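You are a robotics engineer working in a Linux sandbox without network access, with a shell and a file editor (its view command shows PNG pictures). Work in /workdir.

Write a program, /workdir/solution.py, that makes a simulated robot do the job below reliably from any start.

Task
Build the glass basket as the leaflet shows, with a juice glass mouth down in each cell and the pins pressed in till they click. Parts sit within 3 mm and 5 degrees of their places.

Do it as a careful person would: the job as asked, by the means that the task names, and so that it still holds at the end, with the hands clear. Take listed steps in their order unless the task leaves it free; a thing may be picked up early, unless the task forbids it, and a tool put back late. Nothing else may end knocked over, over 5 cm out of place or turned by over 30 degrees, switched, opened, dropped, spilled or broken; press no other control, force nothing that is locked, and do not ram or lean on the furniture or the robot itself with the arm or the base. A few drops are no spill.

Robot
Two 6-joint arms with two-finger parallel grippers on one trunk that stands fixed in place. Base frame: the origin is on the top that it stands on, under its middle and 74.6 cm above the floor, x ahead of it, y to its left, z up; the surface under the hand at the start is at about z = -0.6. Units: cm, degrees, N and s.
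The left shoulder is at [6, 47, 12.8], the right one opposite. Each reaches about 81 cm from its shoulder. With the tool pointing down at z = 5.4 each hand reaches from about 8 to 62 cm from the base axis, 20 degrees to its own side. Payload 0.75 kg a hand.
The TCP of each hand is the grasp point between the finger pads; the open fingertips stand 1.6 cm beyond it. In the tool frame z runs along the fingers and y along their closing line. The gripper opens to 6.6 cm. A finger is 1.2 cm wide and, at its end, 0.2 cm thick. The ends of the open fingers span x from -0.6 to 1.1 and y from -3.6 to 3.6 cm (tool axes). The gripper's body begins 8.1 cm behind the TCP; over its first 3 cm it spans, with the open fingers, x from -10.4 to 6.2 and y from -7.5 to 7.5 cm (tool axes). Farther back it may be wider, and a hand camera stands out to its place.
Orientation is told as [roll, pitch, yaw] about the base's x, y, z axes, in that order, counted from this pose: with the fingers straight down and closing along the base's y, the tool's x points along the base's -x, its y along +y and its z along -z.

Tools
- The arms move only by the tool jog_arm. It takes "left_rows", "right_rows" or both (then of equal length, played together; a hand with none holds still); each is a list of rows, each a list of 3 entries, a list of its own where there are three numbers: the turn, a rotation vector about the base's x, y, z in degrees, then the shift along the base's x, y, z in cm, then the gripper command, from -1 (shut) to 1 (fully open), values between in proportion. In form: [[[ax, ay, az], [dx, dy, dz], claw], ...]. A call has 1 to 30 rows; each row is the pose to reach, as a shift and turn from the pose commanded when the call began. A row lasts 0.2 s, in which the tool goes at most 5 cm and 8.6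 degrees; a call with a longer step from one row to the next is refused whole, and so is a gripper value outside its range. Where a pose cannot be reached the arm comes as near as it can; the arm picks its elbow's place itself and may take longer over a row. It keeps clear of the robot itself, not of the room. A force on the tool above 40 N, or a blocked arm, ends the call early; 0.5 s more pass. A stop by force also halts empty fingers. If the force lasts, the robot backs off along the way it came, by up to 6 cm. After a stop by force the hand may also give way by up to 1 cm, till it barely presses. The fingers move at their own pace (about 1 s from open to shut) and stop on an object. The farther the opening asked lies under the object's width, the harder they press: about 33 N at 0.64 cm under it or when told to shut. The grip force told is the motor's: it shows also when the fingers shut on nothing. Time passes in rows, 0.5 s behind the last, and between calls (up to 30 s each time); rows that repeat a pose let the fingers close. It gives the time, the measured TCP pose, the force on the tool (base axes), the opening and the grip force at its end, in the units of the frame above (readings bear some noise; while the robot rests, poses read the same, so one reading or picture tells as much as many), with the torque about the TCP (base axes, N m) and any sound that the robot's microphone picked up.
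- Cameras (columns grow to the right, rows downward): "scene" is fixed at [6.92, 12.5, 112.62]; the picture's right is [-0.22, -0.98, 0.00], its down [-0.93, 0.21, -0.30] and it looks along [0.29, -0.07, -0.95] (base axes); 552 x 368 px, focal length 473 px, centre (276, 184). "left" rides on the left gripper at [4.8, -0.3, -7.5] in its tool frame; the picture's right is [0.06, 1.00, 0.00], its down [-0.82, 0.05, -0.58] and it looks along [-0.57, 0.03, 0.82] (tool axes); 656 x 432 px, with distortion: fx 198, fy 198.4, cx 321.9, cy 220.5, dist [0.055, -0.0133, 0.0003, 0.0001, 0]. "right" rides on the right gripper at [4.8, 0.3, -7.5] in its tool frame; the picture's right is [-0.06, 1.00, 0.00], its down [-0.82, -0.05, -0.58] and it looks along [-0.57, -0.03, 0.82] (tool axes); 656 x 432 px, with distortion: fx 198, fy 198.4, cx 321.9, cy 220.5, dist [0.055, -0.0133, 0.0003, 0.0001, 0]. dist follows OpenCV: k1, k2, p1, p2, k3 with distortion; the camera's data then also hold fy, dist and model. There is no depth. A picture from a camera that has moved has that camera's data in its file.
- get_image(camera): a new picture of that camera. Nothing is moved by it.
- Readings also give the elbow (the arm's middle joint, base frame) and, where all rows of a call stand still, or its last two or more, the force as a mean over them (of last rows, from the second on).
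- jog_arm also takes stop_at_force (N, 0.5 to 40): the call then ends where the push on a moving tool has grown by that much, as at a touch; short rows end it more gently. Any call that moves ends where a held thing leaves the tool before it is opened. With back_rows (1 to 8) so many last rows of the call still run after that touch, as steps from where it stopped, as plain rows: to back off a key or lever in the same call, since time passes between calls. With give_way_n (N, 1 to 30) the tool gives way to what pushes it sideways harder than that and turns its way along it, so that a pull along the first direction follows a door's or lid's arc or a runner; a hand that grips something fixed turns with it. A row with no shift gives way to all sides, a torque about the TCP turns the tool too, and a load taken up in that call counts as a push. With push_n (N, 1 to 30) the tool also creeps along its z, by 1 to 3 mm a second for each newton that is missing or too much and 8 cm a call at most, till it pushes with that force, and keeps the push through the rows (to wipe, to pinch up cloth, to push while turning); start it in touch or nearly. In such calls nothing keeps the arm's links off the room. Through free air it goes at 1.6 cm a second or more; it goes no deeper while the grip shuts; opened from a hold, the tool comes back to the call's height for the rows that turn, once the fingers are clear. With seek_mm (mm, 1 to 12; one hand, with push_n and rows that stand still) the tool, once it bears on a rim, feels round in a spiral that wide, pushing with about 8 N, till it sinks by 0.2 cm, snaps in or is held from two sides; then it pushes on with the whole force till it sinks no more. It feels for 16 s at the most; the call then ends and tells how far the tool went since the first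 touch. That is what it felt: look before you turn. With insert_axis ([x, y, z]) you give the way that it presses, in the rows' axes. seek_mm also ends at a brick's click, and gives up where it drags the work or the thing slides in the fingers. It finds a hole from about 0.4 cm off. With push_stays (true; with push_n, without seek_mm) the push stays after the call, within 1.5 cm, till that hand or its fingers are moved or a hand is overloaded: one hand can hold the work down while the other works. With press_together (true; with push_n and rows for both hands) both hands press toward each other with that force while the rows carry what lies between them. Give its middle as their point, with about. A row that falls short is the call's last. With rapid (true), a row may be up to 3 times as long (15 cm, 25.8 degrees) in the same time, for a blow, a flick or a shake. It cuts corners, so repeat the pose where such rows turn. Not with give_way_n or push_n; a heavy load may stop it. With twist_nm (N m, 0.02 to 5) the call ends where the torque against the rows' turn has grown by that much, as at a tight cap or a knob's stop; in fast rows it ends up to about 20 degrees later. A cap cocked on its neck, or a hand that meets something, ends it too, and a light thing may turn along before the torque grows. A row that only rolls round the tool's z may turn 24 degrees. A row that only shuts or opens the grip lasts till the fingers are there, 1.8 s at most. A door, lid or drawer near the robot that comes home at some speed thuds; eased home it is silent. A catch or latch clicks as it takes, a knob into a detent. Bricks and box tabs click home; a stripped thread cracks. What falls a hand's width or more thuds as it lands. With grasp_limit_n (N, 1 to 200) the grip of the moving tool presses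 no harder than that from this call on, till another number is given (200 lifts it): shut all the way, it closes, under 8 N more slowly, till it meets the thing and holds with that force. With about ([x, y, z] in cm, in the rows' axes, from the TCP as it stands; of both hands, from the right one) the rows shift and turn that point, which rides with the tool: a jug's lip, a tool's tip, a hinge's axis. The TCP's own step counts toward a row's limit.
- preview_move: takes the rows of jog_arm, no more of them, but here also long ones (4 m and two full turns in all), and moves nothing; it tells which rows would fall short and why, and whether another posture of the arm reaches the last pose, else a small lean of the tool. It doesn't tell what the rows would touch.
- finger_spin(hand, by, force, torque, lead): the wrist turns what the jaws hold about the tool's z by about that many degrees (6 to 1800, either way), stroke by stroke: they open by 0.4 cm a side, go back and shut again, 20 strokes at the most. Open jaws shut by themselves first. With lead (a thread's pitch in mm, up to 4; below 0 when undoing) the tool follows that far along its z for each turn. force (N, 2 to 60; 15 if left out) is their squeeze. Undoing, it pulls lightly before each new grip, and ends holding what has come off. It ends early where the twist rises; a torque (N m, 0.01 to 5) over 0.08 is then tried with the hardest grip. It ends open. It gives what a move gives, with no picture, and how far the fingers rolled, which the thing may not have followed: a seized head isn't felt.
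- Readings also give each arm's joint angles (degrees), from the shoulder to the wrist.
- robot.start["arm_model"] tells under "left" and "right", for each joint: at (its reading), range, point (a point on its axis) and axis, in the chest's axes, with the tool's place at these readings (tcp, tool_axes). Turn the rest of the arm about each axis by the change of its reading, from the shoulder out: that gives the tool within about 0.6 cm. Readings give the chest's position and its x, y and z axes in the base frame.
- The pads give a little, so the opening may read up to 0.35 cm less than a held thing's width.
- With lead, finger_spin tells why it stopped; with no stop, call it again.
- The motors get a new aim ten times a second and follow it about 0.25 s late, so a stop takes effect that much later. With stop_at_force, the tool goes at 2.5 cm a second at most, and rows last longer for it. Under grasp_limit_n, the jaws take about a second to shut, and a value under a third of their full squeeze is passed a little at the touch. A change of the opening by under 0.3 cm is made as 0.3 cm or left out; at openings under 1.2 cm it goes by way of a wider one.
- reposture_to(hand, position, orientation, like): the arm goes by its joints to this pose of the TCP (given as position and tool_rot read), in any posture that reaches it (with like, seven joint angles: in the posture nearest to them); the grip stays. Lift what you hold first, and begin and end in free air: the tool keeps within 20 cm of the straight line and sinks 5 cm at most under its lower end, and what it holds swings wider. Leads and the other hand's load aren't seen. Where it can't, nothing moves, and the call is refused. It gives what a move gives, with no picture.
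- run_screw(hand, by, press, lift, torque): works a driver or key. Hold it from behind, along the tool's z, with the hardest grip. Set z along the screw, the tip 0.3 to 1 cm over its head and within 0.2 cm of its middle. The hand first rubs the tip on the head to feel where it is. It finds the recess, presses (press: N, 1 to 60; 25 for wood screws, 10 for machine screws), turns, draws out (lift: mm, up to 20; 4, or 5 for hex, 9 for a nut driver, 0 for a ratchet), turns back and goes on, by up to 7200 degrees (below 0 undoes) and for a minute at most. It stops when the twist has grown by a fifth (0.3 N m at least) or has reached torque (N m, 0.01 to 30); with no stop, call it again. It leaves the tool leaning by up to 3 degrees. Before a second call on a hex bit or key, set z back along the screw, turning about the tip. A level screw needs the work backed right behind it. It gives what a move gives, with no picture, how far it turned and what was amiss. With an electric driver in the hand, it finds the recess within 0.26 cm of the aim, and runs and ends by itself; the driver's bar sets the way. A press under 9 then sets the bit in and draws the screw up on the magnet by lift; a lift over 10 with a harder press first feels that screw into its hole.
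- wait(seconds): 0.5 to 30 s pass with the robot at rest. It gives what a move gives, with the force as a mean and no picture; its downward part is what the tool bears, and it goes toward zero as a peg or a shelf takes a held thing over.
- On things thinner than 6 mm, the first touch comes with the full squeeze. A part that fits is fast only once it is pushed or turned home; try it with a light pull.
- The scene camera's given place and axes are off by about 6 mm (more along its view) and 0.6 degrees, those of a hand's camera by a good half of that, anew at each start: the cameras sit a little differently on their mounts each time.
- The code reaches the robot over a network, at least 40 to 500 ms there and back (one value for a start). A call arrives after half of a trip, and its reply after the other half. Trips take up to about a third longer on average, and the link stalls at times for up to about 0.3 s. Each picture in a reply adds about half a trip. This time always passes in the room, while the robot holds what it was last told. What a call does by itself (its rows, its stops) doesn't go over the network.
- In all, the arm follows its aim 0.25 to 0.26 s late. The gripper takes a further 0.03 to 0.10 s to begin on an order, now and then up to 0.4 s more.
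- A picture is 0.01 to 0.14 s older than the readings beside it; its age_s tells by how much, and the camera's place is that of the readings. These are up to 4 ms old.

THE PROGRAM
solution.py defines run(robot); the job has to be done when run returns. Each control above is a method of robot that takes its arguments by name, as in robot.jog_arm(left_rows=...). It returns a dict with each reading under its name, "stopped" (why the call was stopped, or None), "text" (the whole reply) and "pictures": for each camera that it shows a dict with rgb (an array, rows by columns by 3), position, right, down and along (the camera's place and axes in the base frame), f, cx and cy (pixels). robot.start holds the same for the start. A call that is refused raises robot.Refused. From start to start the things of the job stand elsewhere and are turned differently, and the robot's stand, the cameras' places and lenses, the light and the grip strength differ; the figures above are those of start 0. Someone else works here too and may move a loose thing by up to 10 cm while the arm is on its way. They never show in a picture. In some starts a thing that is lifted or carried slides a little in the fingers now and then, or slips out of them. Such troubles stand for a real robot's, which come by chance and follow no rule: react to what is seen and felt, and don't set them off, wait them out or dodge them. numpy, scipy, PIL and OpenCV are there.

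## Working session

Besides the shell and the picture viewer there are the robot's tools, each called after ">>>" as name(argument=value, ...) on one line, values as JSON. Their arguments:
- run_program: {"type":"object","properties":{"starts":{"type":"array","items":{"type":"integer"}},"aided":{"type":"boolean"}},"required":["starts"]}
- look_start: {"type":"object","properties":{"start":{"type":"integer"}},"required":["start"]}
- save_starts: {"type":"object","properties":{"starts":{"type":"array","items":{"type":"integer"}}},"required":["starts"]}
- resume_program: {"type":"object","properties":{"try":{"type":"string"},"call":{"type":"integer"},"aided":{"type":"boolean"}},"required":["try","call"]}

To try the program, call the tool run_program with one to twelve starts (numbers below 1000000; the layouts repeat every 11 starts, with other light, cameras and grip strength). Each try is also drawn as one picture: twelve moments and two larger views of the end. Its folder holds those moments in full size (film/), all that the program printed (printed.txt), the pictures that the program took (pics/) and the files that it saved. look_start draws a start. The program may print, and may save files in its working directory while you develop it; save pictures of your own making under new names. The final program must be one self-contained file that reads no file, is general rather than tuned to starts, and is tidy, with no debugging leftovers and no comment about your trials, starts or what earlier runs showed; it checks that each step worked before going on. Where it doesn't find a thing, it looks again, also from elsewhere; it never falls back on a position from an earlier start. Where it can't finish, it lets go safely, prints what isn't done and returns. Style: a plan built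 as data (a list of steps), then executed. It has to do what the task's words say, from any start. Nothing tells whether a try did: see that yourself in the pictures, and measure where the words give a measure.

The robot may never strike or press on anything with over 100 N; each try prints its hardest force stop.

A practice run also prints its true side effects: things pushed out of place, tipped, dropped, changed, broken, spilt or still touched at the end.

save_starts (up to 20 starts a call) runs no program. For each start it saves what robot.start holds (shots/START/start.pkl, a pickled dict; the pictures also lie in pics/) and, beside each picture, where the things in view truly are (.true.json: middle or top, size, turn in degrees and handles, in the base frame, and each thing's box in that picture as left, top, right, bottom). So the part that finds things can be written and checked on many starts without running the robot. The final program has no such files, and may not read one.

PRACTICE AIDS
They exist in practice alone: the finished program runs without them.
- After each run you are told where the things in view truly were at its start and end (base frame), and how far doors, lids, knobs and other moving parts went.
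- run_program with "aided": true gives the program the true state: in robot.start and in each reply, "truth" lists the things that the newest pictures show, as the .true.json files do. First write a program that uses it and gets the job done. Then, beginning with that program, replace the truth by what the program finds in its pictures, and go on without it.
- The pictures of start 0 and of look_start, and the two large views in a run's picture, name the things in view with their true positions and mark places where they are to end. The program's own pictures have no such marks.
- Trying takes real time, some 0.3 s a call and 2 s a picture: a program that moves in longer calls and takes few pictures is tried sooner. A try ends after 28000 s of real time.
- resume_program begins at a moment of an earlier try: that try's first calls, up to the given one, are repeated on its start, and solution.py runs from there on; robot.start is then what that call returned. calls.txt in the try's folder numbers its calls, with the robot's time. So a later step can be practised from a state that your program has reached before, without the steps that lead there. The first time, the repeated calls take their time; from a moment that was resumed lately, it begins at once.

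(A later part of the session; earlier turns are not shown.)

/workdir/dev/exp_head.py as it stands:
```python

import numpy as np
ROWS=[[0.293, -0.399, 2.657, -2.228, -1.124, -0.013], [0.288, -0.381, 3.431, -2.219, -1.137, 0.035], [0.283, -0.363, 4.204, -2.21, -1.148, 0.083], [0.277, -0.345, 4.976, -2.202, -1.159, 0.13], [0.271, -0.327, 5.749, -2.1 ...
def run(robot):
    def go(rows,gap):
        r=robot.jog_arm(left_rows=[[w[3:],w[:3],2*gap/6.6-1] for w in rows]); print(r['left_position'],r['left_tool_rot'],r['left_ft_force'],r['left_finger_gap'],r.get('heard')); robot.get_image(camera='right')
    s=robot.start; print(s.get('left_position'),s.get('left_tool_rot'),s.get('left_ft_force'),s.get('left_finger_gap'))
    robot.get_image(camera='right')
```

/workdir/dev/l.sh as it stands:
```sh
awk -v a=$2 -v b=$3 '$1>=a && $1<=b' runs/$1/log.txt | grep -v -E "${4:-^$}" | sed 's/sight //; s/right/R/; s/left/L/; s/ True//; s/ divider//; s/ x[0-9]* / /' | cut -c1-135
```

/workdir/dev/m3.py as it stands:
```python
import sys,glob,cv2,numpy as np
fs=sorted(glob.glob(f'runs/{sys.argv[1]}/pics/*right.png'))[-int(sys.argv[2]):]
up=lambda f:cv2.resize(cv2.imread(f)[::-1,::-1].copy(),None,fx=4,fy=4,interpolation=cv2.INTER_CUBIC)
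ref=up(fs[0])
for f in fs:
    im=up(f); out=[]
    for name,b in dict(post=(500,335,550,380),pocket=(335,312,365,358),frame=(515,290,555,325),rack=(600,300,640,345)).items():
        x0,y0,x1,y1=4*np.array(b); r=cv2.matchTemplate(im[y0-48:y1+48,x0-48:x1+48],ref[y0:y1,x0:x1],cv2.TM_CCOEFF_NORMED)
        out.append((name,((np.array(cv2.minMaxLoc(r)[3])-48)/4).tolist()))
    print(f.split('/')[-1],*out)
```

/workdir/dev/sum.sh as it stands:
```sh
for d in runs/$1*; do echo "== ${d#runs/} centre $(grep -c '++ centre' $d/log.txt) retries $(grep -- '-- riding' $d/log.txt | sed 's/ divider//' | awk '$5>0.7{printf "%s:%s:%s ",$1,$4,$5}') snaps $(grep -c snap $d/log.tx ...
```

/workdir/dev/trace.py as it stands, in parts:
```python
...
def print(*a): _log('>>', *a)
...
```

```bash
cd /workdir && cat > dev/tr.py <<'E'
import sys,numpy as np
# line: start  frame_x frame_y  tag_x tag_y | glasses x y ...
for l in sys.stdin:
    v=[float(x) for x in l.replace('|',' ').split()]
    if not v: continue
    c=np.array(v[1:3]); a=np.radians(v[3]); G=np.array(v[4:]).reshape(-1,2)-c
    G=G@np.array([[np.cos(a),-np.sin(a)],[np.sin(a),np.cos(a)]]); P=np.array([6.66,7.66]); cell=np.round(G/P); off=G-cell*P
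    o=np.lexsort((-cell[:,0],-cell[:,1])); print(int(v[0]),len({tuple(x) for x in cell}),'cells; max %.2f'%np.hypot(*off.T).max(),' '.join('%.1f,%.1f'%tuple(x) for x in off[o]).replace('0.','.'))
E
python3 dev/tr.py <<'E'
33 32.0 -1.0 -3.5 32.2 6.9 38.9 6.5 25.8 7.6 38.5 -0.5 32.4 -0.1 25.7 0.2 25.1 -7.6 32.0 -7.8 38.4 -8.2
34 34.2 5.45 10 26.4 11.8 32.9 12.8 39.6 14.1 27.8 4.5 35.6 -2.0 29.0 -3.0 40.9 6.9 34.2 5.5 42.3 -0.9
35 33.67 -2.25 -9 41.6 4.0 28.2 6.1 35.0 5.2 40.5 -3.5 33.8 -2.2 25.7 -8.8 27.0 -1.3 32.5 -9.9 39.1 -10.9
36 28.12 8.22 -2 28.5 15.6 35.2 15.4 21.9 16.0 34.8 7.9 27.7 .5 21.3 .7 21.6 8.5 34.5 .2 28.2 8.3
37 24.5 7.04 4.4 30.7 15.2 23.9 14.6 17.4 14.2 31.5 7.6 25.2 -.3 18.5 -1.1 24.4 7.3 18.1 6.5 31.9 0
38 29.58 -1.5 -1 36.4 5.9 29.8 6.2 23 6.2 23 -1.3 36.2 -9.2 22.9 -8.9 29.5 -9.1 29.6 -1.3 36.3 -1.5
39 30.65 2.73 6 36.7 11 29.7 10.4 23.3 9.4 38 -4.2 24.2 2.1 31.4 -4.8 37.3 3.6 24.9 -5.4 30.6 2.8
40 32.57 5.64 -13 40.9 11.5 34.4 13 27.9 14.5 26 7 32.7 5.7 24.5 -.4 39.1 4.3 37.6 -3.4 30.9 -1.7
41 28.77 5.31 0.3 35.3 13 28.7 13 22 12.9 22.2 5.4 22.3 -2.5 35.5 -2.2 35.6 5.3 28.6 5.3 28.9 -2.2
42 33.55 6.17 -9 41.2 12.7 34.8 13.7 28.1 14.6 40.3 5 32.3 -1.2 25.9 -.3 33.6 6.2 39 -2.3 27 7.2
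43 34.07 3.53 2 40.5 11.4 33.8 11.2 27.3 11 27.5 3.4 27.8 -4.1 34.4 -4.4 41 3.9 34.1 3.7 41.1 -3.7
E
sh dev/sum.sh 025 | cut -c1-150; sh dev/l.sh 025_start33 545 575 'xxx' | cut -c1-120 | head -60
```

```text
33 9 cells; max 0.98 -.2,.2 -.3,.2 -.1,.5 -.2,.9 .3,.9 .3,.8 .2,.9 .4,.9 .2,.7
34 9 cells; max 0.33 .2,-.1 -.0,-.2 .1,-.1 .2,.3 .0,.0 .2,.2 .2,-.0 .1,.1 .1,.2
35 9 cells; max 0.33 .2,-.2 .1,-.1 -.0,-.3 .3,-.2 .1,.1 -.1,-.1 .1,-.0 .0,-.1 -.2,-.1
36 9 cells; max 0.30 .2,-.2 .1,-.3 .2,-.1 .0,-.1 .1,.1 .1,.1 -.0,-.1 -.2,-.1 .1,-.1
37 9 cells; max 0.36 .1,.0 -.0,-.1 .1,.0 .4,.0 -.1,.3 .2,-.0 .2,.1 .1,.3 .1,.0
38 9 cells; max 0.20 .0,-.1 .1,.0 -.1,-.1 .1,.1 .0,.2 .1,.1 .1,.1 .1,.1 .1,.1
39 9 cells; max 0.26 .2,-.1 -.1,.1 .0,-.3 .0,.2 -.0,.1 .2,.0 -.1,-.0 -.0,.1 .1,.2
40 9 cells; max 0.28 .1,-.1 .1,-.1 .1,-.1 .0,.2 .1,.1 -.0,-.2 .3,-.0 .0,.1 .2,-.0
41 9 cells; max 0.19 -.1,-.0 -.0,.0 -.1,-.0 .2,-.0 -.2,-.0 .1,.1 .0,.1 .1,.1 .1,-.1
42 9 cells; max 0.21 -.1,-.0 .1,-.0 -.0,-.2 .2,-.1 .0,.0 .0,-.0 .0,.1 -.1,.2 .1,.1
43 9 cells; max 0.31 .0,-.0 -.0,.0 .2,.0 .3,.1 .0,.2 .1,.1 .1,.2 .1,-.3 .1,.3
== 025_start33 centre 0 retries 665:pin:2.3  snaps 4
213 the glass is not where it was
496 stopped in row 5 (right hand): the held thing left the tool
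567 stopped in row 4 (left hand): the force on the tool passed its limit at 40 N (the readings are f
== 025_start34 centre 6 retries  snaps 4
434 stopped in row 5 (right hand): the held thing left the tool
867 the pin has not clicked home
== 025_start35 centre 0 retries  snaps 4
208 the glass is not where it was
323 stopped in row 11 (right hand): the held thing left the tool
== 025_start36 centre 2 retries  snaps 4
114 the short divider does not sit right
201 stopped in row 6 (right hand): the held thing left the tool
408 stopped in row 4 (left hand): the held thing left the tool
544 stopped in row 9 (right hand): the held thing left the tool
== 025_start37 centre 0 retries  snaps 4
== 025_start38 centre 0 retries  snaps 4
727 the pin has not clicked home
== 025_start39 centre 2 retries  snaps 4
== 025_start40 centre 1 retries  snaps 4
== 025_start41 centre 1 retries  snaps 4
== 025_start42 centre 0 retries  snaps 4
127 the fingers missed the short divider
== 025_start43 centre 2 retries  snaps 4
545 L pic545 basket 0.73 n319 [0 -0 0 -0 0 -0] at [32.5 -1.1 6.92]
546 R pic546 basket False 0.39 n218 [.05 -.03 -.01 -.15 -.08 -.11] at [32.5 -1.1 6.92]
546 R pic546 glass 0.68 n80 [.23 0 .15 -.05 .13 0] at [25.4 -8.15 9.66]
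546 ++ placed glass [.23 .03 .15 -.06 .13 -0]
546 -- riding glass 0.15 [.23 0 .15 .03 .05 15]
546 == choose frame 1.0 L tip [0 11.6 -2.6] tilt 0 skew 0 from [34.1 29.1 4.96]
547 travel R [15.5 -17.1 30.9] off [-.11 .1 -.01 .47 .37 .43] q [73 -31 110 1 61 0]
548 travel L [33.4 40.6 9.11] off [-.23 .22 .53 .24 -.19 -.25] q [-12 -9 127 0 65 -22]
549 L pic549 frame 0.75 n207 [.06 .01 .1 -.34 -.05 -.08] at [34.1 29.1 4.97]
550 grip L 2.1 2.08 0.1 moved [0 .12 -.01 -.19 -.03 .21]
551 slide L [33.4 40.7 7.41] off [-.23 .12 -.19 .16 .43 .54] F [.3 0 2.3] gap 2.08
552 slide L [33.4 40.7 7.41] off [.11 -.01 .02 -.22 -.15 -.34] F [-3.3 .8 -.7] gap 2.08
553 slide L [33.4 40.7 3.99] off [-.2 .07 0 -.07 .61 .05] F [1.6 .3 1.8] gap 2.08
554 slide L [33.4 40.7 3.99] off [-.14 .07 -.16 .01 .02 .15] F [1.9 .4 2] gap 2.08
555 slide L [33.4 40.7 3.99] off [.08 .07 .03 .14 -.17 -.15] F [-2.8 1.4 -1] gap 2.08
556 grip L 0 0.44 32.9 moved [.05 -.02 .02 .09 .11 -.2]
557 slide L [33.6 40.7 7.05] off [.1 -.01 .21 .01 -.23 -.5] F [.4 -.6 -6.2] gap 0.44
558 travel L [34 10.3 16.1] off [-.37 -.56 -.42 -.03 -.08 .11] q [-52 22 74 -0 87 -52]
559 R pic559 basket 0.63 n304 [.04 -.02 -.06 -.05 .08 -.04] at [32.5 -1.08 6.93]
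560 L pic560 basket 0.49 n116 [-.06 .06 .05 -.03 -.09 .2] at [32.5 -1.04 6.94]
560 R pic559 frame 0.67 n683 [-.07 .02 -.12 1.05 -.02 -.08] at [32.1 -1.71 16.4]
561 slide L [34 10.4 12.2] off [-.29 -.08 -.02 .19 .16 -.3] F [2 -2.7 .2] gap 0.44
562 slide L [34 10.4 12.2] off [.15 -.11 -.02 -.61 -.13 -.08] F [.8 .3 -1.9] gap 0.44
563 R pic563 frame 0.70 n720 [-.02 .03 -.06 .26 .11 0] at [32.6 -1.14 13.2]
564 slide L [34.1 10.3 11.6] off [-.12 .01 -.12 .15 .17 -.08] F [-.1 -.7 1.1] gap 0.44
565 slide L [34.1 10.3 11.6] off [.03 -.07 -0 .04 -.13 -.08] F [-3.3 3 -2.2] gap 0.44
566 slide L [34.1 10.3 10.7] off [-.09 .07 .04 .14 -.13 -.08] F [.6 -.3 .9] gap 0.44
567 !! stopped in row 4 (L hand): the force on the tool passed its limit at 40 N (the readings are from after the stop);
567 ?? TROUBLE stopped in row 4 (L hand): the force on the tool passed its limit at 40 N (the readings are from after th
567 >> Trouble with 'put on the frame': stopped in row 4 (L hand): the force on the tool passed its limit at 40 N (the r
568 grip L 0 0.44 32.7 moved [-.01 .02 .01 -0 0 .1]
569 slide L [33.6 10.2 16] off [.72 -.73 .38 -1.43 -1 -.26] F [1.7 -2.1 -5.9] gap 0.44
570 R pic570 basket False 0.12 n315 [-.01 .01 -.01 -.01 .03 .03] at [32.5 -1.04 6.94]
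570 seek R pic570 basket 0.12 n315 [-.01 .01 -.01 -.01 .03 .03] at [32.1 -1.47 6.93]
571 travel L [33.5 9.89 16.1] off [.36 -.08 .1 -.41 -.29 -.09] q [-52 21 75 -1 86 -52]
572 R pic572 basket 0.57 n317 [.01 .01 -.02 -.03 -.02 -0] at [32.1 -1.46 6.92]
573 L pic573 basket False 0.38 n103 [.11 .03 .08 -.17 -.24 -.02] at [32.1 -1.46 6.92]
573 R pic572 frame 0.69 n667 [-.01 -.01 .37 .35 -.42 -.14] at [32.4 -1.61 17.6]
574 slide L [33.5 9.93 11.7] off [-0 .09 .19 -.06 -.19 .37] F [-.7 -.5 .7] gap 0.44
575 R pic575 frame 0.72 n721 [-.04 -.05 0 .08 .17 .05] at [32.1 -1.47 13.3]
```

```bash
cd /workdir && cat > dev/s1.py <<'E'
import re,glob,numpy as np
V=lambda s:[np.array([float(x) for x in m.split()]) for m in re.findall(r'\[([-\d. e]+)\]',s)]
for f in sorted(glob.glob('runs/01[5]_*/log.txt')+glob.glob('runs/02[05]*/log.txt')):
    T={int(l.split()[0]):float(l.split()[1]) for l in open(f.replace('log.txt','calls.txt')) if l.split()[0].isdigit()}
    out=[];on=False; slips=open(f).read().count('?? TROUBLE stopped')
    for l in open(f):
        w=l.split()
        if '== choose' in l: on='choose frame' in l; t0=None
        if not on: continue
        if w[1]=='grip' and w[3]=='0' and t0 is None: t0=T[int(w[0])]
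        if t0 and w[1]=='slide': F=V(l)[2]; o=V(l)[1]
        if t0 and w[1]=='sight' and w[4]=='frame':
            d=V(l)[0]; out.append(f'{T[int(w[0])]-t0:.0f}s:{d[2]:.1f},{d[4]:.1f}')
        if '-- riding frame' in l and len(out)<4: out.append(f'F{F[2]:.0f}/{o[2]:.2f}')
    print(f.split('/')[1],slips,' '.join(out).replace('0.','.'))
E
python3 dev/s1.py; sh dev/l.sh 025_start33 576 590 'xxx' | cut -c1-120 | head -20
```

```text
015_start13 1 8s:-.1,-.3 10s:-.0,-.1 14s:-.1,.1 F5/.39 20s:.1,-.1
015_start14 0 7s:-.3,-.1 9s:-.1,-.1 14s:.0,-.2 F11/.30 21s:.0,-.2
015_start16 2 7s:-.1,-.5 10s:.0,.1 14s:-.0,.1 F14/.39 20s:.1,-.1
015_start18 0 8s:-.1,.1 11s:-.1,.1 15s:-.0,-.3 F8/.22 22s:-.0,-.4
015_start19 0 9s:-.2,-.2 12s:-.5,.2 18s:.0,-.0 F8/.33 24s:.0,-.0
015_start20 1 7s:-.3,-.2 10s:-.1,.1 14s:-.1,.0 F1/.30 20s:-.0,-.4
015_start21 0 15s:-.3,.2 19s:.0,.1 23s:-.0,.1 F7/.34 29s:.1,-.1
015_start22 0 6s:.0,-.1 10s:-.1,-.0 15s:-.1,.1 F11/.40 20s:.1,-.0
020_start125 1 7s:-.2,-.3 11s:-.1,-.1 15s:-.0,-.0 F1/.37 21s:.1,-.1
020_start23 0 13s:-.3,.3 17s:.1,.1 23s:-.1,-.1 F10/.37 28s:.1,-.1
020_start24 1 9s:-.1,-.5 13s:-.0,.2 23s:-.1,.2 F11/.39 30s:.0,-.2
020_start25 0 6s:-.1,-.3 9s:-.0,-.1 12s:-.1,-.0 F10/.33 19s:.0,-.1
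020_start26 0 9s:-.3,-.3 13s:-.0,.1 21s:.1,.1 F11/.35 28s:.1,-.1
020_start28 2 9s:-.1,-.1 11s:-.0,.1 17s:-.1,-.1 F13/.35 23s:.5,-.3
020_start29 1 8s:-.2,.1 11s:-.1,.1 19s:.0,-.0 F2/.23 27s:.0,-.4
020_start32 0 9s:-.1,.1 12s:-.1,.1 19s:.3,-1.2 F9/.31 25s:.3,.1 29s:-.1,-.1 37s:-.0,-.1 44s:.1,-.1
025_start33 2 8s:-.1,-.0 13s:-.1,.1 31s:.4,-.4 35s:.0,.2 44s:.1,.1 52s:-.0,.0
025_start34 1 8s:-.1,-.1 11s:-.1,-.1 20s:-.1,.1 F16/.38 26s:.1,-.1
025_start35 1 8s:-.2,-.4 12s:-.1,.2 16s:-.0,.1 F12/.34 22s:.1,-.2
025_start36 3 8s:-.2,-.4 12s:-.1,.1 20s:-.0,-.1 F14/.34 28s:.0,-.2
025_start37 0 8s:-.2,-.1 11s:.0,-.0 15s:.1,.1 F10/.38 21s:.1,-.1
025_start38 0 12s:-.4,.1 16s:-.0,.0 21s:-.0,.2 F9/.34 28s:.1,.0
025_start39 0 13s:-.7,.3 19s:.0,.1 24s:-.1,.0 F5/.37 30s:.1,.1
025_start40 0 8s:-.2,.1 11s:-.1,-.0 20s:.1,-.2 F8/.25 28s:.0,-.5
025_start41 0 8s:-.2,-.1 11s:-.0,.2 15s:.1,.1 F-1/.31 21s:.1,-.1
025_start42 0 9s:-.1,-.6 12s:-.1,.2 19s:-.1,-.0 F6/.30 26s:-.0,-.4
025_start43 0 39s:-.3,.2 43s:.0,.0 49s:-.1,.2 F9/.40 56s:.1,-.0
576 slide L [33.6 9.98 11.1] off [-.19 -.07 .03 -.16 .35 -.17] F [.2 -.8 .1] gap 0.44
577 slide L [33.6 9.98 11.1] off [-.04 .02 -.16 .23 -.04 -.08] F [-1.9 2.8 -1.7] gap 0.44
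578 slide L [33.6 9.98 11.1] off [.13 -.05 -.02 -.17 -.04 .13] F [2.3 -4.3 -3.4] gap 0.44
579 slide L [33.6 9.98 11.1] off [.1 -.04 -.05 -.07 -.04 .13] F [6.1 -6.6 -2.2] gap 0.44
580 slide L [33.6 9.99 10.2] off [-.09 .1 .13 -.07 -.04 .23] F [1.4 -.7 .7] gap 0.44
581 slide L [33.6 9.99 9.35] off [.07 .21 .29 -.17 -.24 .34] F [1.5 -.3 3] gap 0.44
582 R pic582 frame 0.76 n674 [-.02 0 .1 -.52 .08 .16] at [32.2 -1.28 11.2]
582 -- riding frame 0.37 [.11 .21 .17 -.69 -.16 .5]
583 grip L 1.34 1.34 0.1 moved [-.11 -.05 -.03 .01 .09 -.4]
584 slide L [33.5 10.2 14.2] off [.02 -.18 .44 -.62 -.2 -.18] F [1.5 -1.4 -3.9] gap 1.34
585 grip L 6.6 6.59 0.0 moved [.02 -.02 .12 -0 -.1 0]
586 R pic586 frame 0.77 n688 [.08 .07 -.03 .07 .03 .23] at [32.2 -1.41 11]
586 ++ placed frame [.08 .08 -.03 .07 .03 .23]
586 -- riding frame -0.01 [.08 .07 -.03 .07 .03 .23]
586 == choose pin 0.0 R tip [.34 0 -1.43] tilt 25 skew 0 from [51.1 -21.2 7.56]
587 travel L [44.2 15.6 28.9] off [.15 -.21 .78 -.54 2.01 -.48] q [-25 20 58 -36 93 63]
588 travel R [51.1 -21.2 11.7] off [0 .14 -.06 .06 .25 -.06] q [30 19 90 1 45 -0]
589 R pic589 rack 0.67 n356 [.26 .15 .02 .07 -.08 .21] at [49.3 -1.12 -.09]
589 R pic589 pin 0.61 n39 [.01 -0 -.03 .17 .08 .01] at [51.4 -21.1 7.52]
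590 grip R 3.48 3.51 0.1 moved [.08 -.07 -.04 -.24 -.13 -.14]
```

```bash
cd /workdir && (cat dev/exp_head.py; cat <<'E'
    for k in range(8): go([[0]*6]*3,0)
E
) > solution.py
```

```text
(no output)
```

>>> resume_program(try="020_start28", call=607)

```text
start 28: the program ran to its end; ended at 1024 s after 17 calls; force stops 0; side effects: gr extender is still touched; picture: runs/026_start28/film.png
truly, at the start (base frame, cm): 
truly, at the end (base frame, cm): 
[29.4, 14.19, 9.49] [-1.2, -1.6, 4.3] [0.8, -0.8, 0.8] 0.44
[29.4, 14.19, 9.49] [-1.2, -1.6, 4.3] [-0.2, -0.6, 2.1] 0.44 None
[29.4, 14.19, 9.49] [-1.2, -1.6, 4.3] [0.6, -1.0, 1.5] 0.44 None
[29.4, 14.19, 9.49] [-1.2, -1.6, 4.3] [0.7, -1.4, 1.2] 0.44 None
[29.4, 14.19, 9.49] [-1.2, -1.6, 4.3] [0.8, -0.8, 1.3] 0.44 None
[29.4, 14.19, 9.49] [-1.2, -1.6, 4.3] [0.5, -0.8, 0.7] 0.44 None
[29.4, 14.19, 9.49] [-1.2, -1.6, 4.3] [1.1, -0.9, 0.9] 0.44 None
[29.4, 14.19, 9.49] [-1.2, -1.6, 4.3] [0.4, -1.0, 1.3] 0.44 None
[29.4, 14.19, 9.49] [-1.2, -1.6, 4.3] [0.8, -0.7, 0.4] 0.44 None
```

```bash
cd /workdir && python3 dev/m3.py 026_start28 9
```

```text
665_right.png ('post', [0.0, 0.0]) ('pocket', [0.0, 0.0]) ('frame', [0.0, 0.0]) ('rack', [0.0, 0.0])
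667_right.png ('post', [0.0, 0.0]) ('pocket', [0.0, 0.0]) ('frame', [0.0, 0.0]) ('rack', [0.0, 0.0])
669_right.png ('post', [0.0, 0.0]) ('pocket', [0.0, 0.0]) ('frame', [0.0, 0.0]) ('rack', [0.0, 0.0])
671_right.png ('post', [0.0, 0.0]) ('pocket', [0.0, 0.0]) ('frame', [0.0, 0.0]) ('rack', [0.0, 0.0])
673_right.png ('post', [0.0, 0.0]) ('pocket', [0.0, 0.0]) ('frame', [0.0, 0.0]) ('rack', [0.0, 0.0])
675_right.png ('post', [0.0, 0.0]) ('pocket', [0.0, 0.0]) ('frame', [0.0, 0.25]) ('rack', [0.0, 0.0])
677_right.png ('post', [0.0, 0.0]) ('pocket', [0.0, 0.0]) ('frame', [0.0, 0.25]) ('rack', [0.0, 0.0])
679_right.png ('post', [0.0, 0.0]) ('pocket', [0.0, 0.0]) ('frame', [0.0, 0.25]) ('rack', [0.0, 0.0])
681_right.png ('post', [0.0, 0.0]) ('pocket', [0.0, 0.0]) ('frame', [0.0, 0.25]) ('rack', [0.0, 0.0])
```

```bash
cd /workdir && cat > solution.py <<'E'
import numpy as np
def run(robot):
    def go(dz,n=3):
        r=robot.jog_arm(left_rows=[[[0,0,0],[0,0,dz*min(1,(k+1)/2)],-1] for k in range(n)]); return np.r_[np.subtract(r['left_position'],(29.4,14.19,8.83)),r['left_ft_force'][2]].round(2).tolist()
    print(go(-.45),go(0,30),go(0,30))
    for k in range(7): print(go(-.15),go(0,30),go(0,30))
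E
```

```text
(no output)
```

>>> resume_program(try="020_start28", call=607)

```text
start 28: the program ran to its end; ended at 1124 s after 24 calls; force stops 1, the hardest at 40 N; side effects: gr extender is still touched; picture: runs/027_start28/film.png
truly, at the start (base frame, cm): 
truly, at the end (base frame, cm): glass basket middle [29.1, 2.6, 2.6], turned -88.0 degrees; long divider middle [32.8, 2.7, 2.5], turned -88.0 degrees; short divider middle [29.4, 6.5, 2.5], turned 2.0 degrees; long divider middle [26.2, 2.5, 2.5], turned -88.0 degrees; short divider middle [29.6, -1.2, 2.5], turned 2.0 degrees; juice glass middle [22.6, 10.0, 4.3], turned -76.0 degrees; juice glass middle [35.7, 10.9, 4.3], turned -88.0 degrees; juice glass middle [29.2, 10.7, 4.3], turned -120.0 degrees; juice glass middle [23.3, 2.4, 4.3], turned 97.0 degrees; juice glass middle [29.6, 2.8, 4.3], turned 126.0 degrees; juice glass middle [36.7, -4.5, 4.3], turned 124.0 degrees; juice glass middle [23.3, -5.1, 4.3], turned -56.0 degrees; juice glass middle [30.1, -4.6, 4.3], turned 125.0 degrees; juice glass middle [36.5, 3.1, 4.3], turned 107.0 degrees; basket extender middle [29.5, 2.7, 7.9], turned -87.0 degrees; basket tag middle [55.6, -23.3, 2.6], turned -86.0 degrees
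[-0.03, 0.05, 0.14, 2.0] [-0.03, 0.05, 0.14, 0.2] [-0.03, 0.05, 0.14, -0.1]
[-0.03, 0.06, 0.02, 1.4] [-0.03, 0.06, 0.02, 0.9] [-0.03, 0.06, 0.01, 0.5]
[-0.02, 0.05, 0.01, 4.7] [-0.07, -0.17, -0.02, -1.2] [-0.07, -0.17, -0.02, -3.2]
[-0.07, -0.17, -0.02, -0.6] [-0.07, -0.17, -0.02, 0.2] [-0.07, -0.17, -0.02, 0.0]
[-0.07, -0.17, -0.07, 0.9] [-0.07, -0.17, -0.07, 0.6] [-0.07, -0.17, -0.07, 0.7]
[-0.07, -0.19, -0.06, 0.9] [-0.06, -0.19, -0.06, 0.2] [-0.06, -0.19, -0.06, 1.2]
[-0.05, -0.2, -0.08, 1.4] [-0.05, -0.21, -0.09, 2.3] [-0.05, -0.21, -0.09, 3.5]
[-0.05, -0.21, -0.09, 8.3] [-0.04, -0.23, -0.1, 5.8] [-0.03, -0.23, -0.1, 4.7]
```

```bash
cd /workdir && cat > solution.py <<'E'
import numpy as np, cv2
def run(robot):
    def pic(): return cv2.resize(robot.get_image(camera='right')['pictures']['right']['rgb'][::-1,::-1].copy(),None,fx=4,fy=4,interpolation=cv2.INTER_CUBIC)
    ref=pic()
    def see():
        im=pic(); out=[]
        for b in ((500,335,550,380),(335,312,365,358),(515,286,555,320)):
            x0,y0,x1,y1=4*np.array(b); r=cv2.matchTemplate(im[y0-48:y1+48,x0-48:x1+48],ref[y0:y1,x0:x1],cv2.TM_CCOEFF_NORMED)
            out+=((np.array(cv2.minMaxLoc(r)[3])-48)/4).tolist()
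        return out
    def go(dz,n=3,gap=0):
        r=robot.jog_arm(left_rows=[[[0,0,0],[0,0,dz*min(1,(k+1)/2)],2*gap/6.6-1] for k in range(n)]); return np.r_[np.subtract(r['left_position'],(29.4,14.19,8.83)),r['left_ft_force'][2]].round(2).tolist()
    print(go(-.35),go(0,3,1.34),go(0,30,1.34),see())
    for k in range(5): go(0,4); print(go(1.6+.05*k),go(0,3,1.34),go(0,20,1.34),see()); go(-1.6-.05*k,3,1.34)
E
```

```text
(no output)
```

>>> resume_program(try="020_start28", call=607)

```text
start 28: the program ran to its end; ended at 1074 s after 35 calls; force stops 0; side effects: none; picture: runs/028_start28/film.png
truly, at the start (base frame, cm): 
truly, at the end (base frame, cm): glass basket middle [29.3, 3.0, 2.6], turned -84.0 degrees; long divider middle [33.0, 3.3, 2.5], turned -84.0 degrees; short divider middle [29.2, 6.8, 2.5], turned 6.0 degrees; long divider middle [26.2, 2.6, 2.5], turned -84.0 degrees; short divider middle [30.0, -0.8, 2.5], turned 6.0 degrees; juice glass middle [21.8, 10.1, 4.3], turned -72.0 degrees; juice glass middle [35.2, 11.6, 4.3], turned -86.0 degrees; juice glass middle [28.4, 10.6, 4.3], turned -119.0 degrees; juice glass middle [22.7, 3.0, 4.3], turned 94.0 degrees; juice glass middle [29.4, 3.5, 4.3], turned 124.0 degrees; juice glass middle [36.7, -3.8, 4.3], turned 124.0 degrees; juice glass middle [23.4, -4.4, 4.3], turned -59.0 degrees; juice glass middle [29.8, -3.9, 4.3], turned 125.0 degrees; juice glass middle [36.3, 3.8, 4.3], turned 107.0 degrees; basket extender middle [29.6, 3.0, 7.8], turned -84.0 degrees; basket tag middle [55.6, -23.3, 2.6], turned -86.0 degrees
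[-0.03, 0.04, 0.23, 0.7] [-0.04, 0.05, 0.19, 1.8] [-0.04, 0.05, 0.18, 1.5] [-0.25, 0.25, 0.0, 0.25, -1.75, 3.5]
[-0.27, 0.08, 0.54, -6.6] [-0.26, 0.26, 0.77, -3.4] [-0.26, 0.26, 0.77, -3.1] [-1.5, -1.25, 0.25, 1.75, -4.0, 1.25]
[0.04, 0.17, 0.78, -6.5] [-0.17, 0.25, 0.82, -2.8] [-0.17, 0.25, 0.82, -2.7] [-2.25, -1.5, 0.0, 1.75, -4.75, 1.0]
[-0.05, 0.12, 0.87, -6.9] [-0.09, 0.17, 0.87, -3.7] [-0.09, 0.17, 0.88, -4.1] [-2.25, -1.5, 0.0, 2.0, -4.75, 1.0]
[0.09, 0.15, 0.96, -5.8] [0.04, 0.2, 0.96, -3.4] [0.04, 0.2, 0.97, -3.7] [-2.25, -1.75, -0.25, 2.0, -5.0, 1.0]
[0.23, 0.16, 0.96, -5.6] [0.12, 0.15, 1.0, -2.7] [0.12, 0.15, 1.0, -3.6] [-2.5, -1.5, -0.25, 2.25, -5.0, 1.25]
```

```bash
cd /workdir && ls runs | tail -5 && diff -rq src bak/src_025
grep -h -A3 -E "riding frame" runs/025_*/log.txt | grep -E "riding frame" | cut -c1-90 | awk 'NR%2==1' | head -14; sh dev/l.sh 025_start36 96 116 'basket|travel' | cut -c1-120 | head -40; sh dev/l.sh 025_start42 120 130 'basket' | cut -c1-120 | head -24
```

```text
025_start42
025_start43
026_start28
027_start28
028_start28
582 -- riding frame 0.37 [.11 .21 .17 -.69 -.16 .5]
671 -- riding frame 0.13 [.01 -.05 .09 .14 -.02 -0]
576 -- riding frame 0.14 [0 -.02 .08 .12 -.19 -.15]
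719 -- riding frame 0.12 [.11 -.01 .04 .21 -.19 -.15]
538 -- riding frame 0.17 [.06 -.07 .15 -.02 -.09 -.12]
535 -- riding frame 0.12 [.02 .07 .1 -.06 .03 .03]
568 -- riding frame 0.13 [.06 .08 .11 -.02 .08 -.04]
570 -- riding frame 0.36 [.1 -.08 .13 .61 -.48 -.23]
556 -- riding frame 0.13 [.01 .04 .09 .1 -.06 -.16]
550 -- riding frame 0.1 [.09 .03 0 .11 -.31 .12]
576 -- riding frame 0.12 [-.01 .05 .12 0 .02 .13]
96 slide L [26.6 11.9 11.5] off [-.04 -.03 -.05 .1 .15 .35] F [0 -1 1.6] gap 0.28
98 R pic97 short 0.74 n200 [.02 -0 -0 -.06 .27 -.02] at [28 11.8 12.2]
99 slide L [26.5 11.9 10.9] off [.01 -.07 -.02 .13 .24 -.16] F [-.6 -.8 2.2] gap 0.28
100 slide L [26.5 11.9 10.1] off [-.01 .09 .03 .13 .22 -.07] F [-.3 -2.1 1.4] gap 0.28
101 slide L [26.5 11.9 9.21] off [-.02 .13 .11 -.31 .03 -.02] F [.4 -1.1 2.4] gap 0.28
102 slide L [26.5 11.9 8.36] off [-.08 .13 .09 -.23 .01 -.07] F [.8 -.8 2.6] gap 0.28
104 R pic103 short 0.74 n169 [-.03 -0 .01 -.1 -.45 .06] at [27.9 11.9 9.2]
104 -- riding short -0.09 [-.1 .1 -.17 -.35 -.46 .01]
105 slide L [26.6 11.9 7.81] off [-.18 .11 .09 -.42 -.16 .06] F [-.7 .9 1.7] gap 0.28
106 slide L [26.6 11.9 7] off [-.13 .05 .09 -.42 .04 -.24] F [-.6 -1.2 2.9] gap 0.28
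107 slide L [26.6 11.9 6.18] off [-.16 .03 .16 -.33 .12 -.29] F [-.5 -1.2 2.4] gap 0.28
109 R pic108 short 0.80 n127 [0 .02 .01 .09 .11 .06] at [27.9 11.9 7.07]
109 -- riding short -0.05 [-.14 .06 -.1 -.17 .28 -.14]
110 grip L 1.18 1.2 0.1 moved [.11 .04 -.1 -.1 -.3 .25]
111 slide L [26.5 12 10.8] off [.02 -.06 .24 -.27 -.11 -.08] F [.3 -1.1 -3.4] gap 1.2
112 grip L 6.6 6.6 0.2 moved [.03 .03 .12 .17 -.01 .2]
114 R pic113 short 0.91 n147 [-.01 .01 .53 2.11 2.24 -.39] at [28 11.8 5.69]
114 ++ placed short [-.01 .01 .53 2.02 2.32 -.39]
114 ?? TROUBLE the short does not sit R
114 >> Trouble with 'set in the L short': the short divider does not sit R
120 R pic119 short 0.89 n124 [-.03 .01 -.04 2.34 -.38 -.07] at [33.8 9.91 5.47]
120 ++ placed short [-.03 0 -.04 2.37 -.02 -.06]
120 -- riding short -0.02 [-.03 .01 -.04 2.34 -.38 -.07]
120 == choose short 1.9 R tip [0 -7 -2.11] tilt 38 skew 0 from [57.8 2.56 5.65]
121 travel L [45.2 23.1 28.3] off [.67 .67 -.61 1.48 1.51 1.58] q [-16 15 68 -34 91 72]
122 travel R [56.9 -5.06 9.65] off [.46 -.73 -.21 .01 .11 -.87] q [31 53 39 31 65 -61]
123 R pic123 rack 0.52 n250 [-.07 1.04 .04 .51 .7 .69] at [49.3 4.29 -.74]
123 R pic123 short 0.79 n207 [.06 .17 0 .66 1.32 -.29] at [58.3 3.44 5.65]
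124 grip R 1.6 1.58 0.1 moved [.06 .06 .05 .07 -.32 -.05]
125 slide R [57.4 -4.19 7.89] off [-.02 -.07 -.04 .11 -.02 -.39] F [-11.8 -7.7 -1.6] gap 1.58
126 slide R [57.4 -4.19 4.97] off [.01 -.06 -.04 .02 -.24 -.06] F [1.1 1 2.4] gap 1.58
127 grip R 0 1.48 33.2 moved [0 0 -.01 .01 .08 .06]
127 ?? TROUBLE the fingers missed the short
127 >> Trouble with 'set in the R short': the fingers missed the short divider
128 grip R 2.38 2.38 0.1 moved [-.07 -.04 -.46 -.26 .5 -.13]
129 slide R [57.3 -4.29 9.06] off [.07 -.03 .21 -.02 -.3 -.12] F [-1.9 -1.6 -3] gap 2.38
130 grip R 6.6 6.59 0.0 moved [-0 .06 .61 .19 -.17 -.01]
```

```bash
cd /workdir && cat > dev/s2.py <<'E'
import re,glob,numpy as np,collections,sys
np.set_printoptions(precision=2,suppress=True,linewidth=200)
V=lambda s:[np.array([float(x) for x in m.split()]) for m in re.findall(r'\[([-\d. e]+)\]',s)]
D=collections.defaultdict(list)
for f in sorted(glob.glob(f'runs/{sys.argv[1]}*/log.txt')):
    L=open(f).readlines()
    for a,b in zip(L,L[1:]):
        if '++ placed' in a:
            k=a.split()[3]
            if '-- riding' in b: D[k].append((float(b.split('[')[0].split()[-1]),V(b)[0][2],np.hypot(*V(b)[0][:2])))
            elif 'not sit' in b: print(f.split('/')[1],a.strip())
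for k,v in D.items():
    v=np.array(v); print(k,len(v),'riding',np.percentile(v[:,0],[0,50,90]),np.sort(v[:,0])[-4:],'z',np.percentile(v[:,1],[0,50,90,100]),'xy',np.percentile(v[:,2],[50,90,100]))
E
python3 dev/s2.py '02[045]'
```

```text
020_start28 613 ++ placed frame [-.4 -.21 .45 -1.8 -.16 -.23]
024_start1 125 ++ placed frame [.6 -.65 .77 1.68 1.73 -.22]
024_start2 143 ++ placed frame [-.8 -.52 .7 1.75 -1.86 -.31]
024_start5 124 ++ placed frame [-.83 .58 .72 -1.69 -1.87 .01]
024_start7 130 ++ placed frame [-.57 -.65 .73 1.73 -1.96 .26]
025_start36 114 ++ placed short divider [-.01 .01 .53 2.02 2.32 -.39]
long 38 riding [-0.31 -0.01  0.07] [0.07 0.09 0.11 0.13] z [-0.33 -0.08  0.03  0.08] xy [0.13 0.2  0.23]
short 38 riding [-0.02  0.09  0.15] [0.17 0.17 0.19 0.28] z [-0.04  0.04  0.09  0.13] xy [0.05 0.11 0.17]
glass 174 riding [0.11 0.2  0.24] [0.27 0.28 0.29 0.29] z [0.1  0.19 0.23 0.27] xy [0.13 0.21 0.27]
frame 22 riding [-0.01  0.13  0.23] [0.18 0.24 0.24 0.35] z [-0.03  0.07  0.13  0.15] xy [0.09 0.13 0.54]
pin 76 riding [-0.46  0.14  0.27] [0.29 0.33 0.39 0.42] z [-0.48  0.13  0.27  0.41] xy [0.08 0.18 0.24]
tag 17 riding [-0.08 -0.03  0.01] [-0.    0.01  0.01  0.05] z [-0.09 -0.04 -0.01  0.03] xy [0.05 0.13 0.19]
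```

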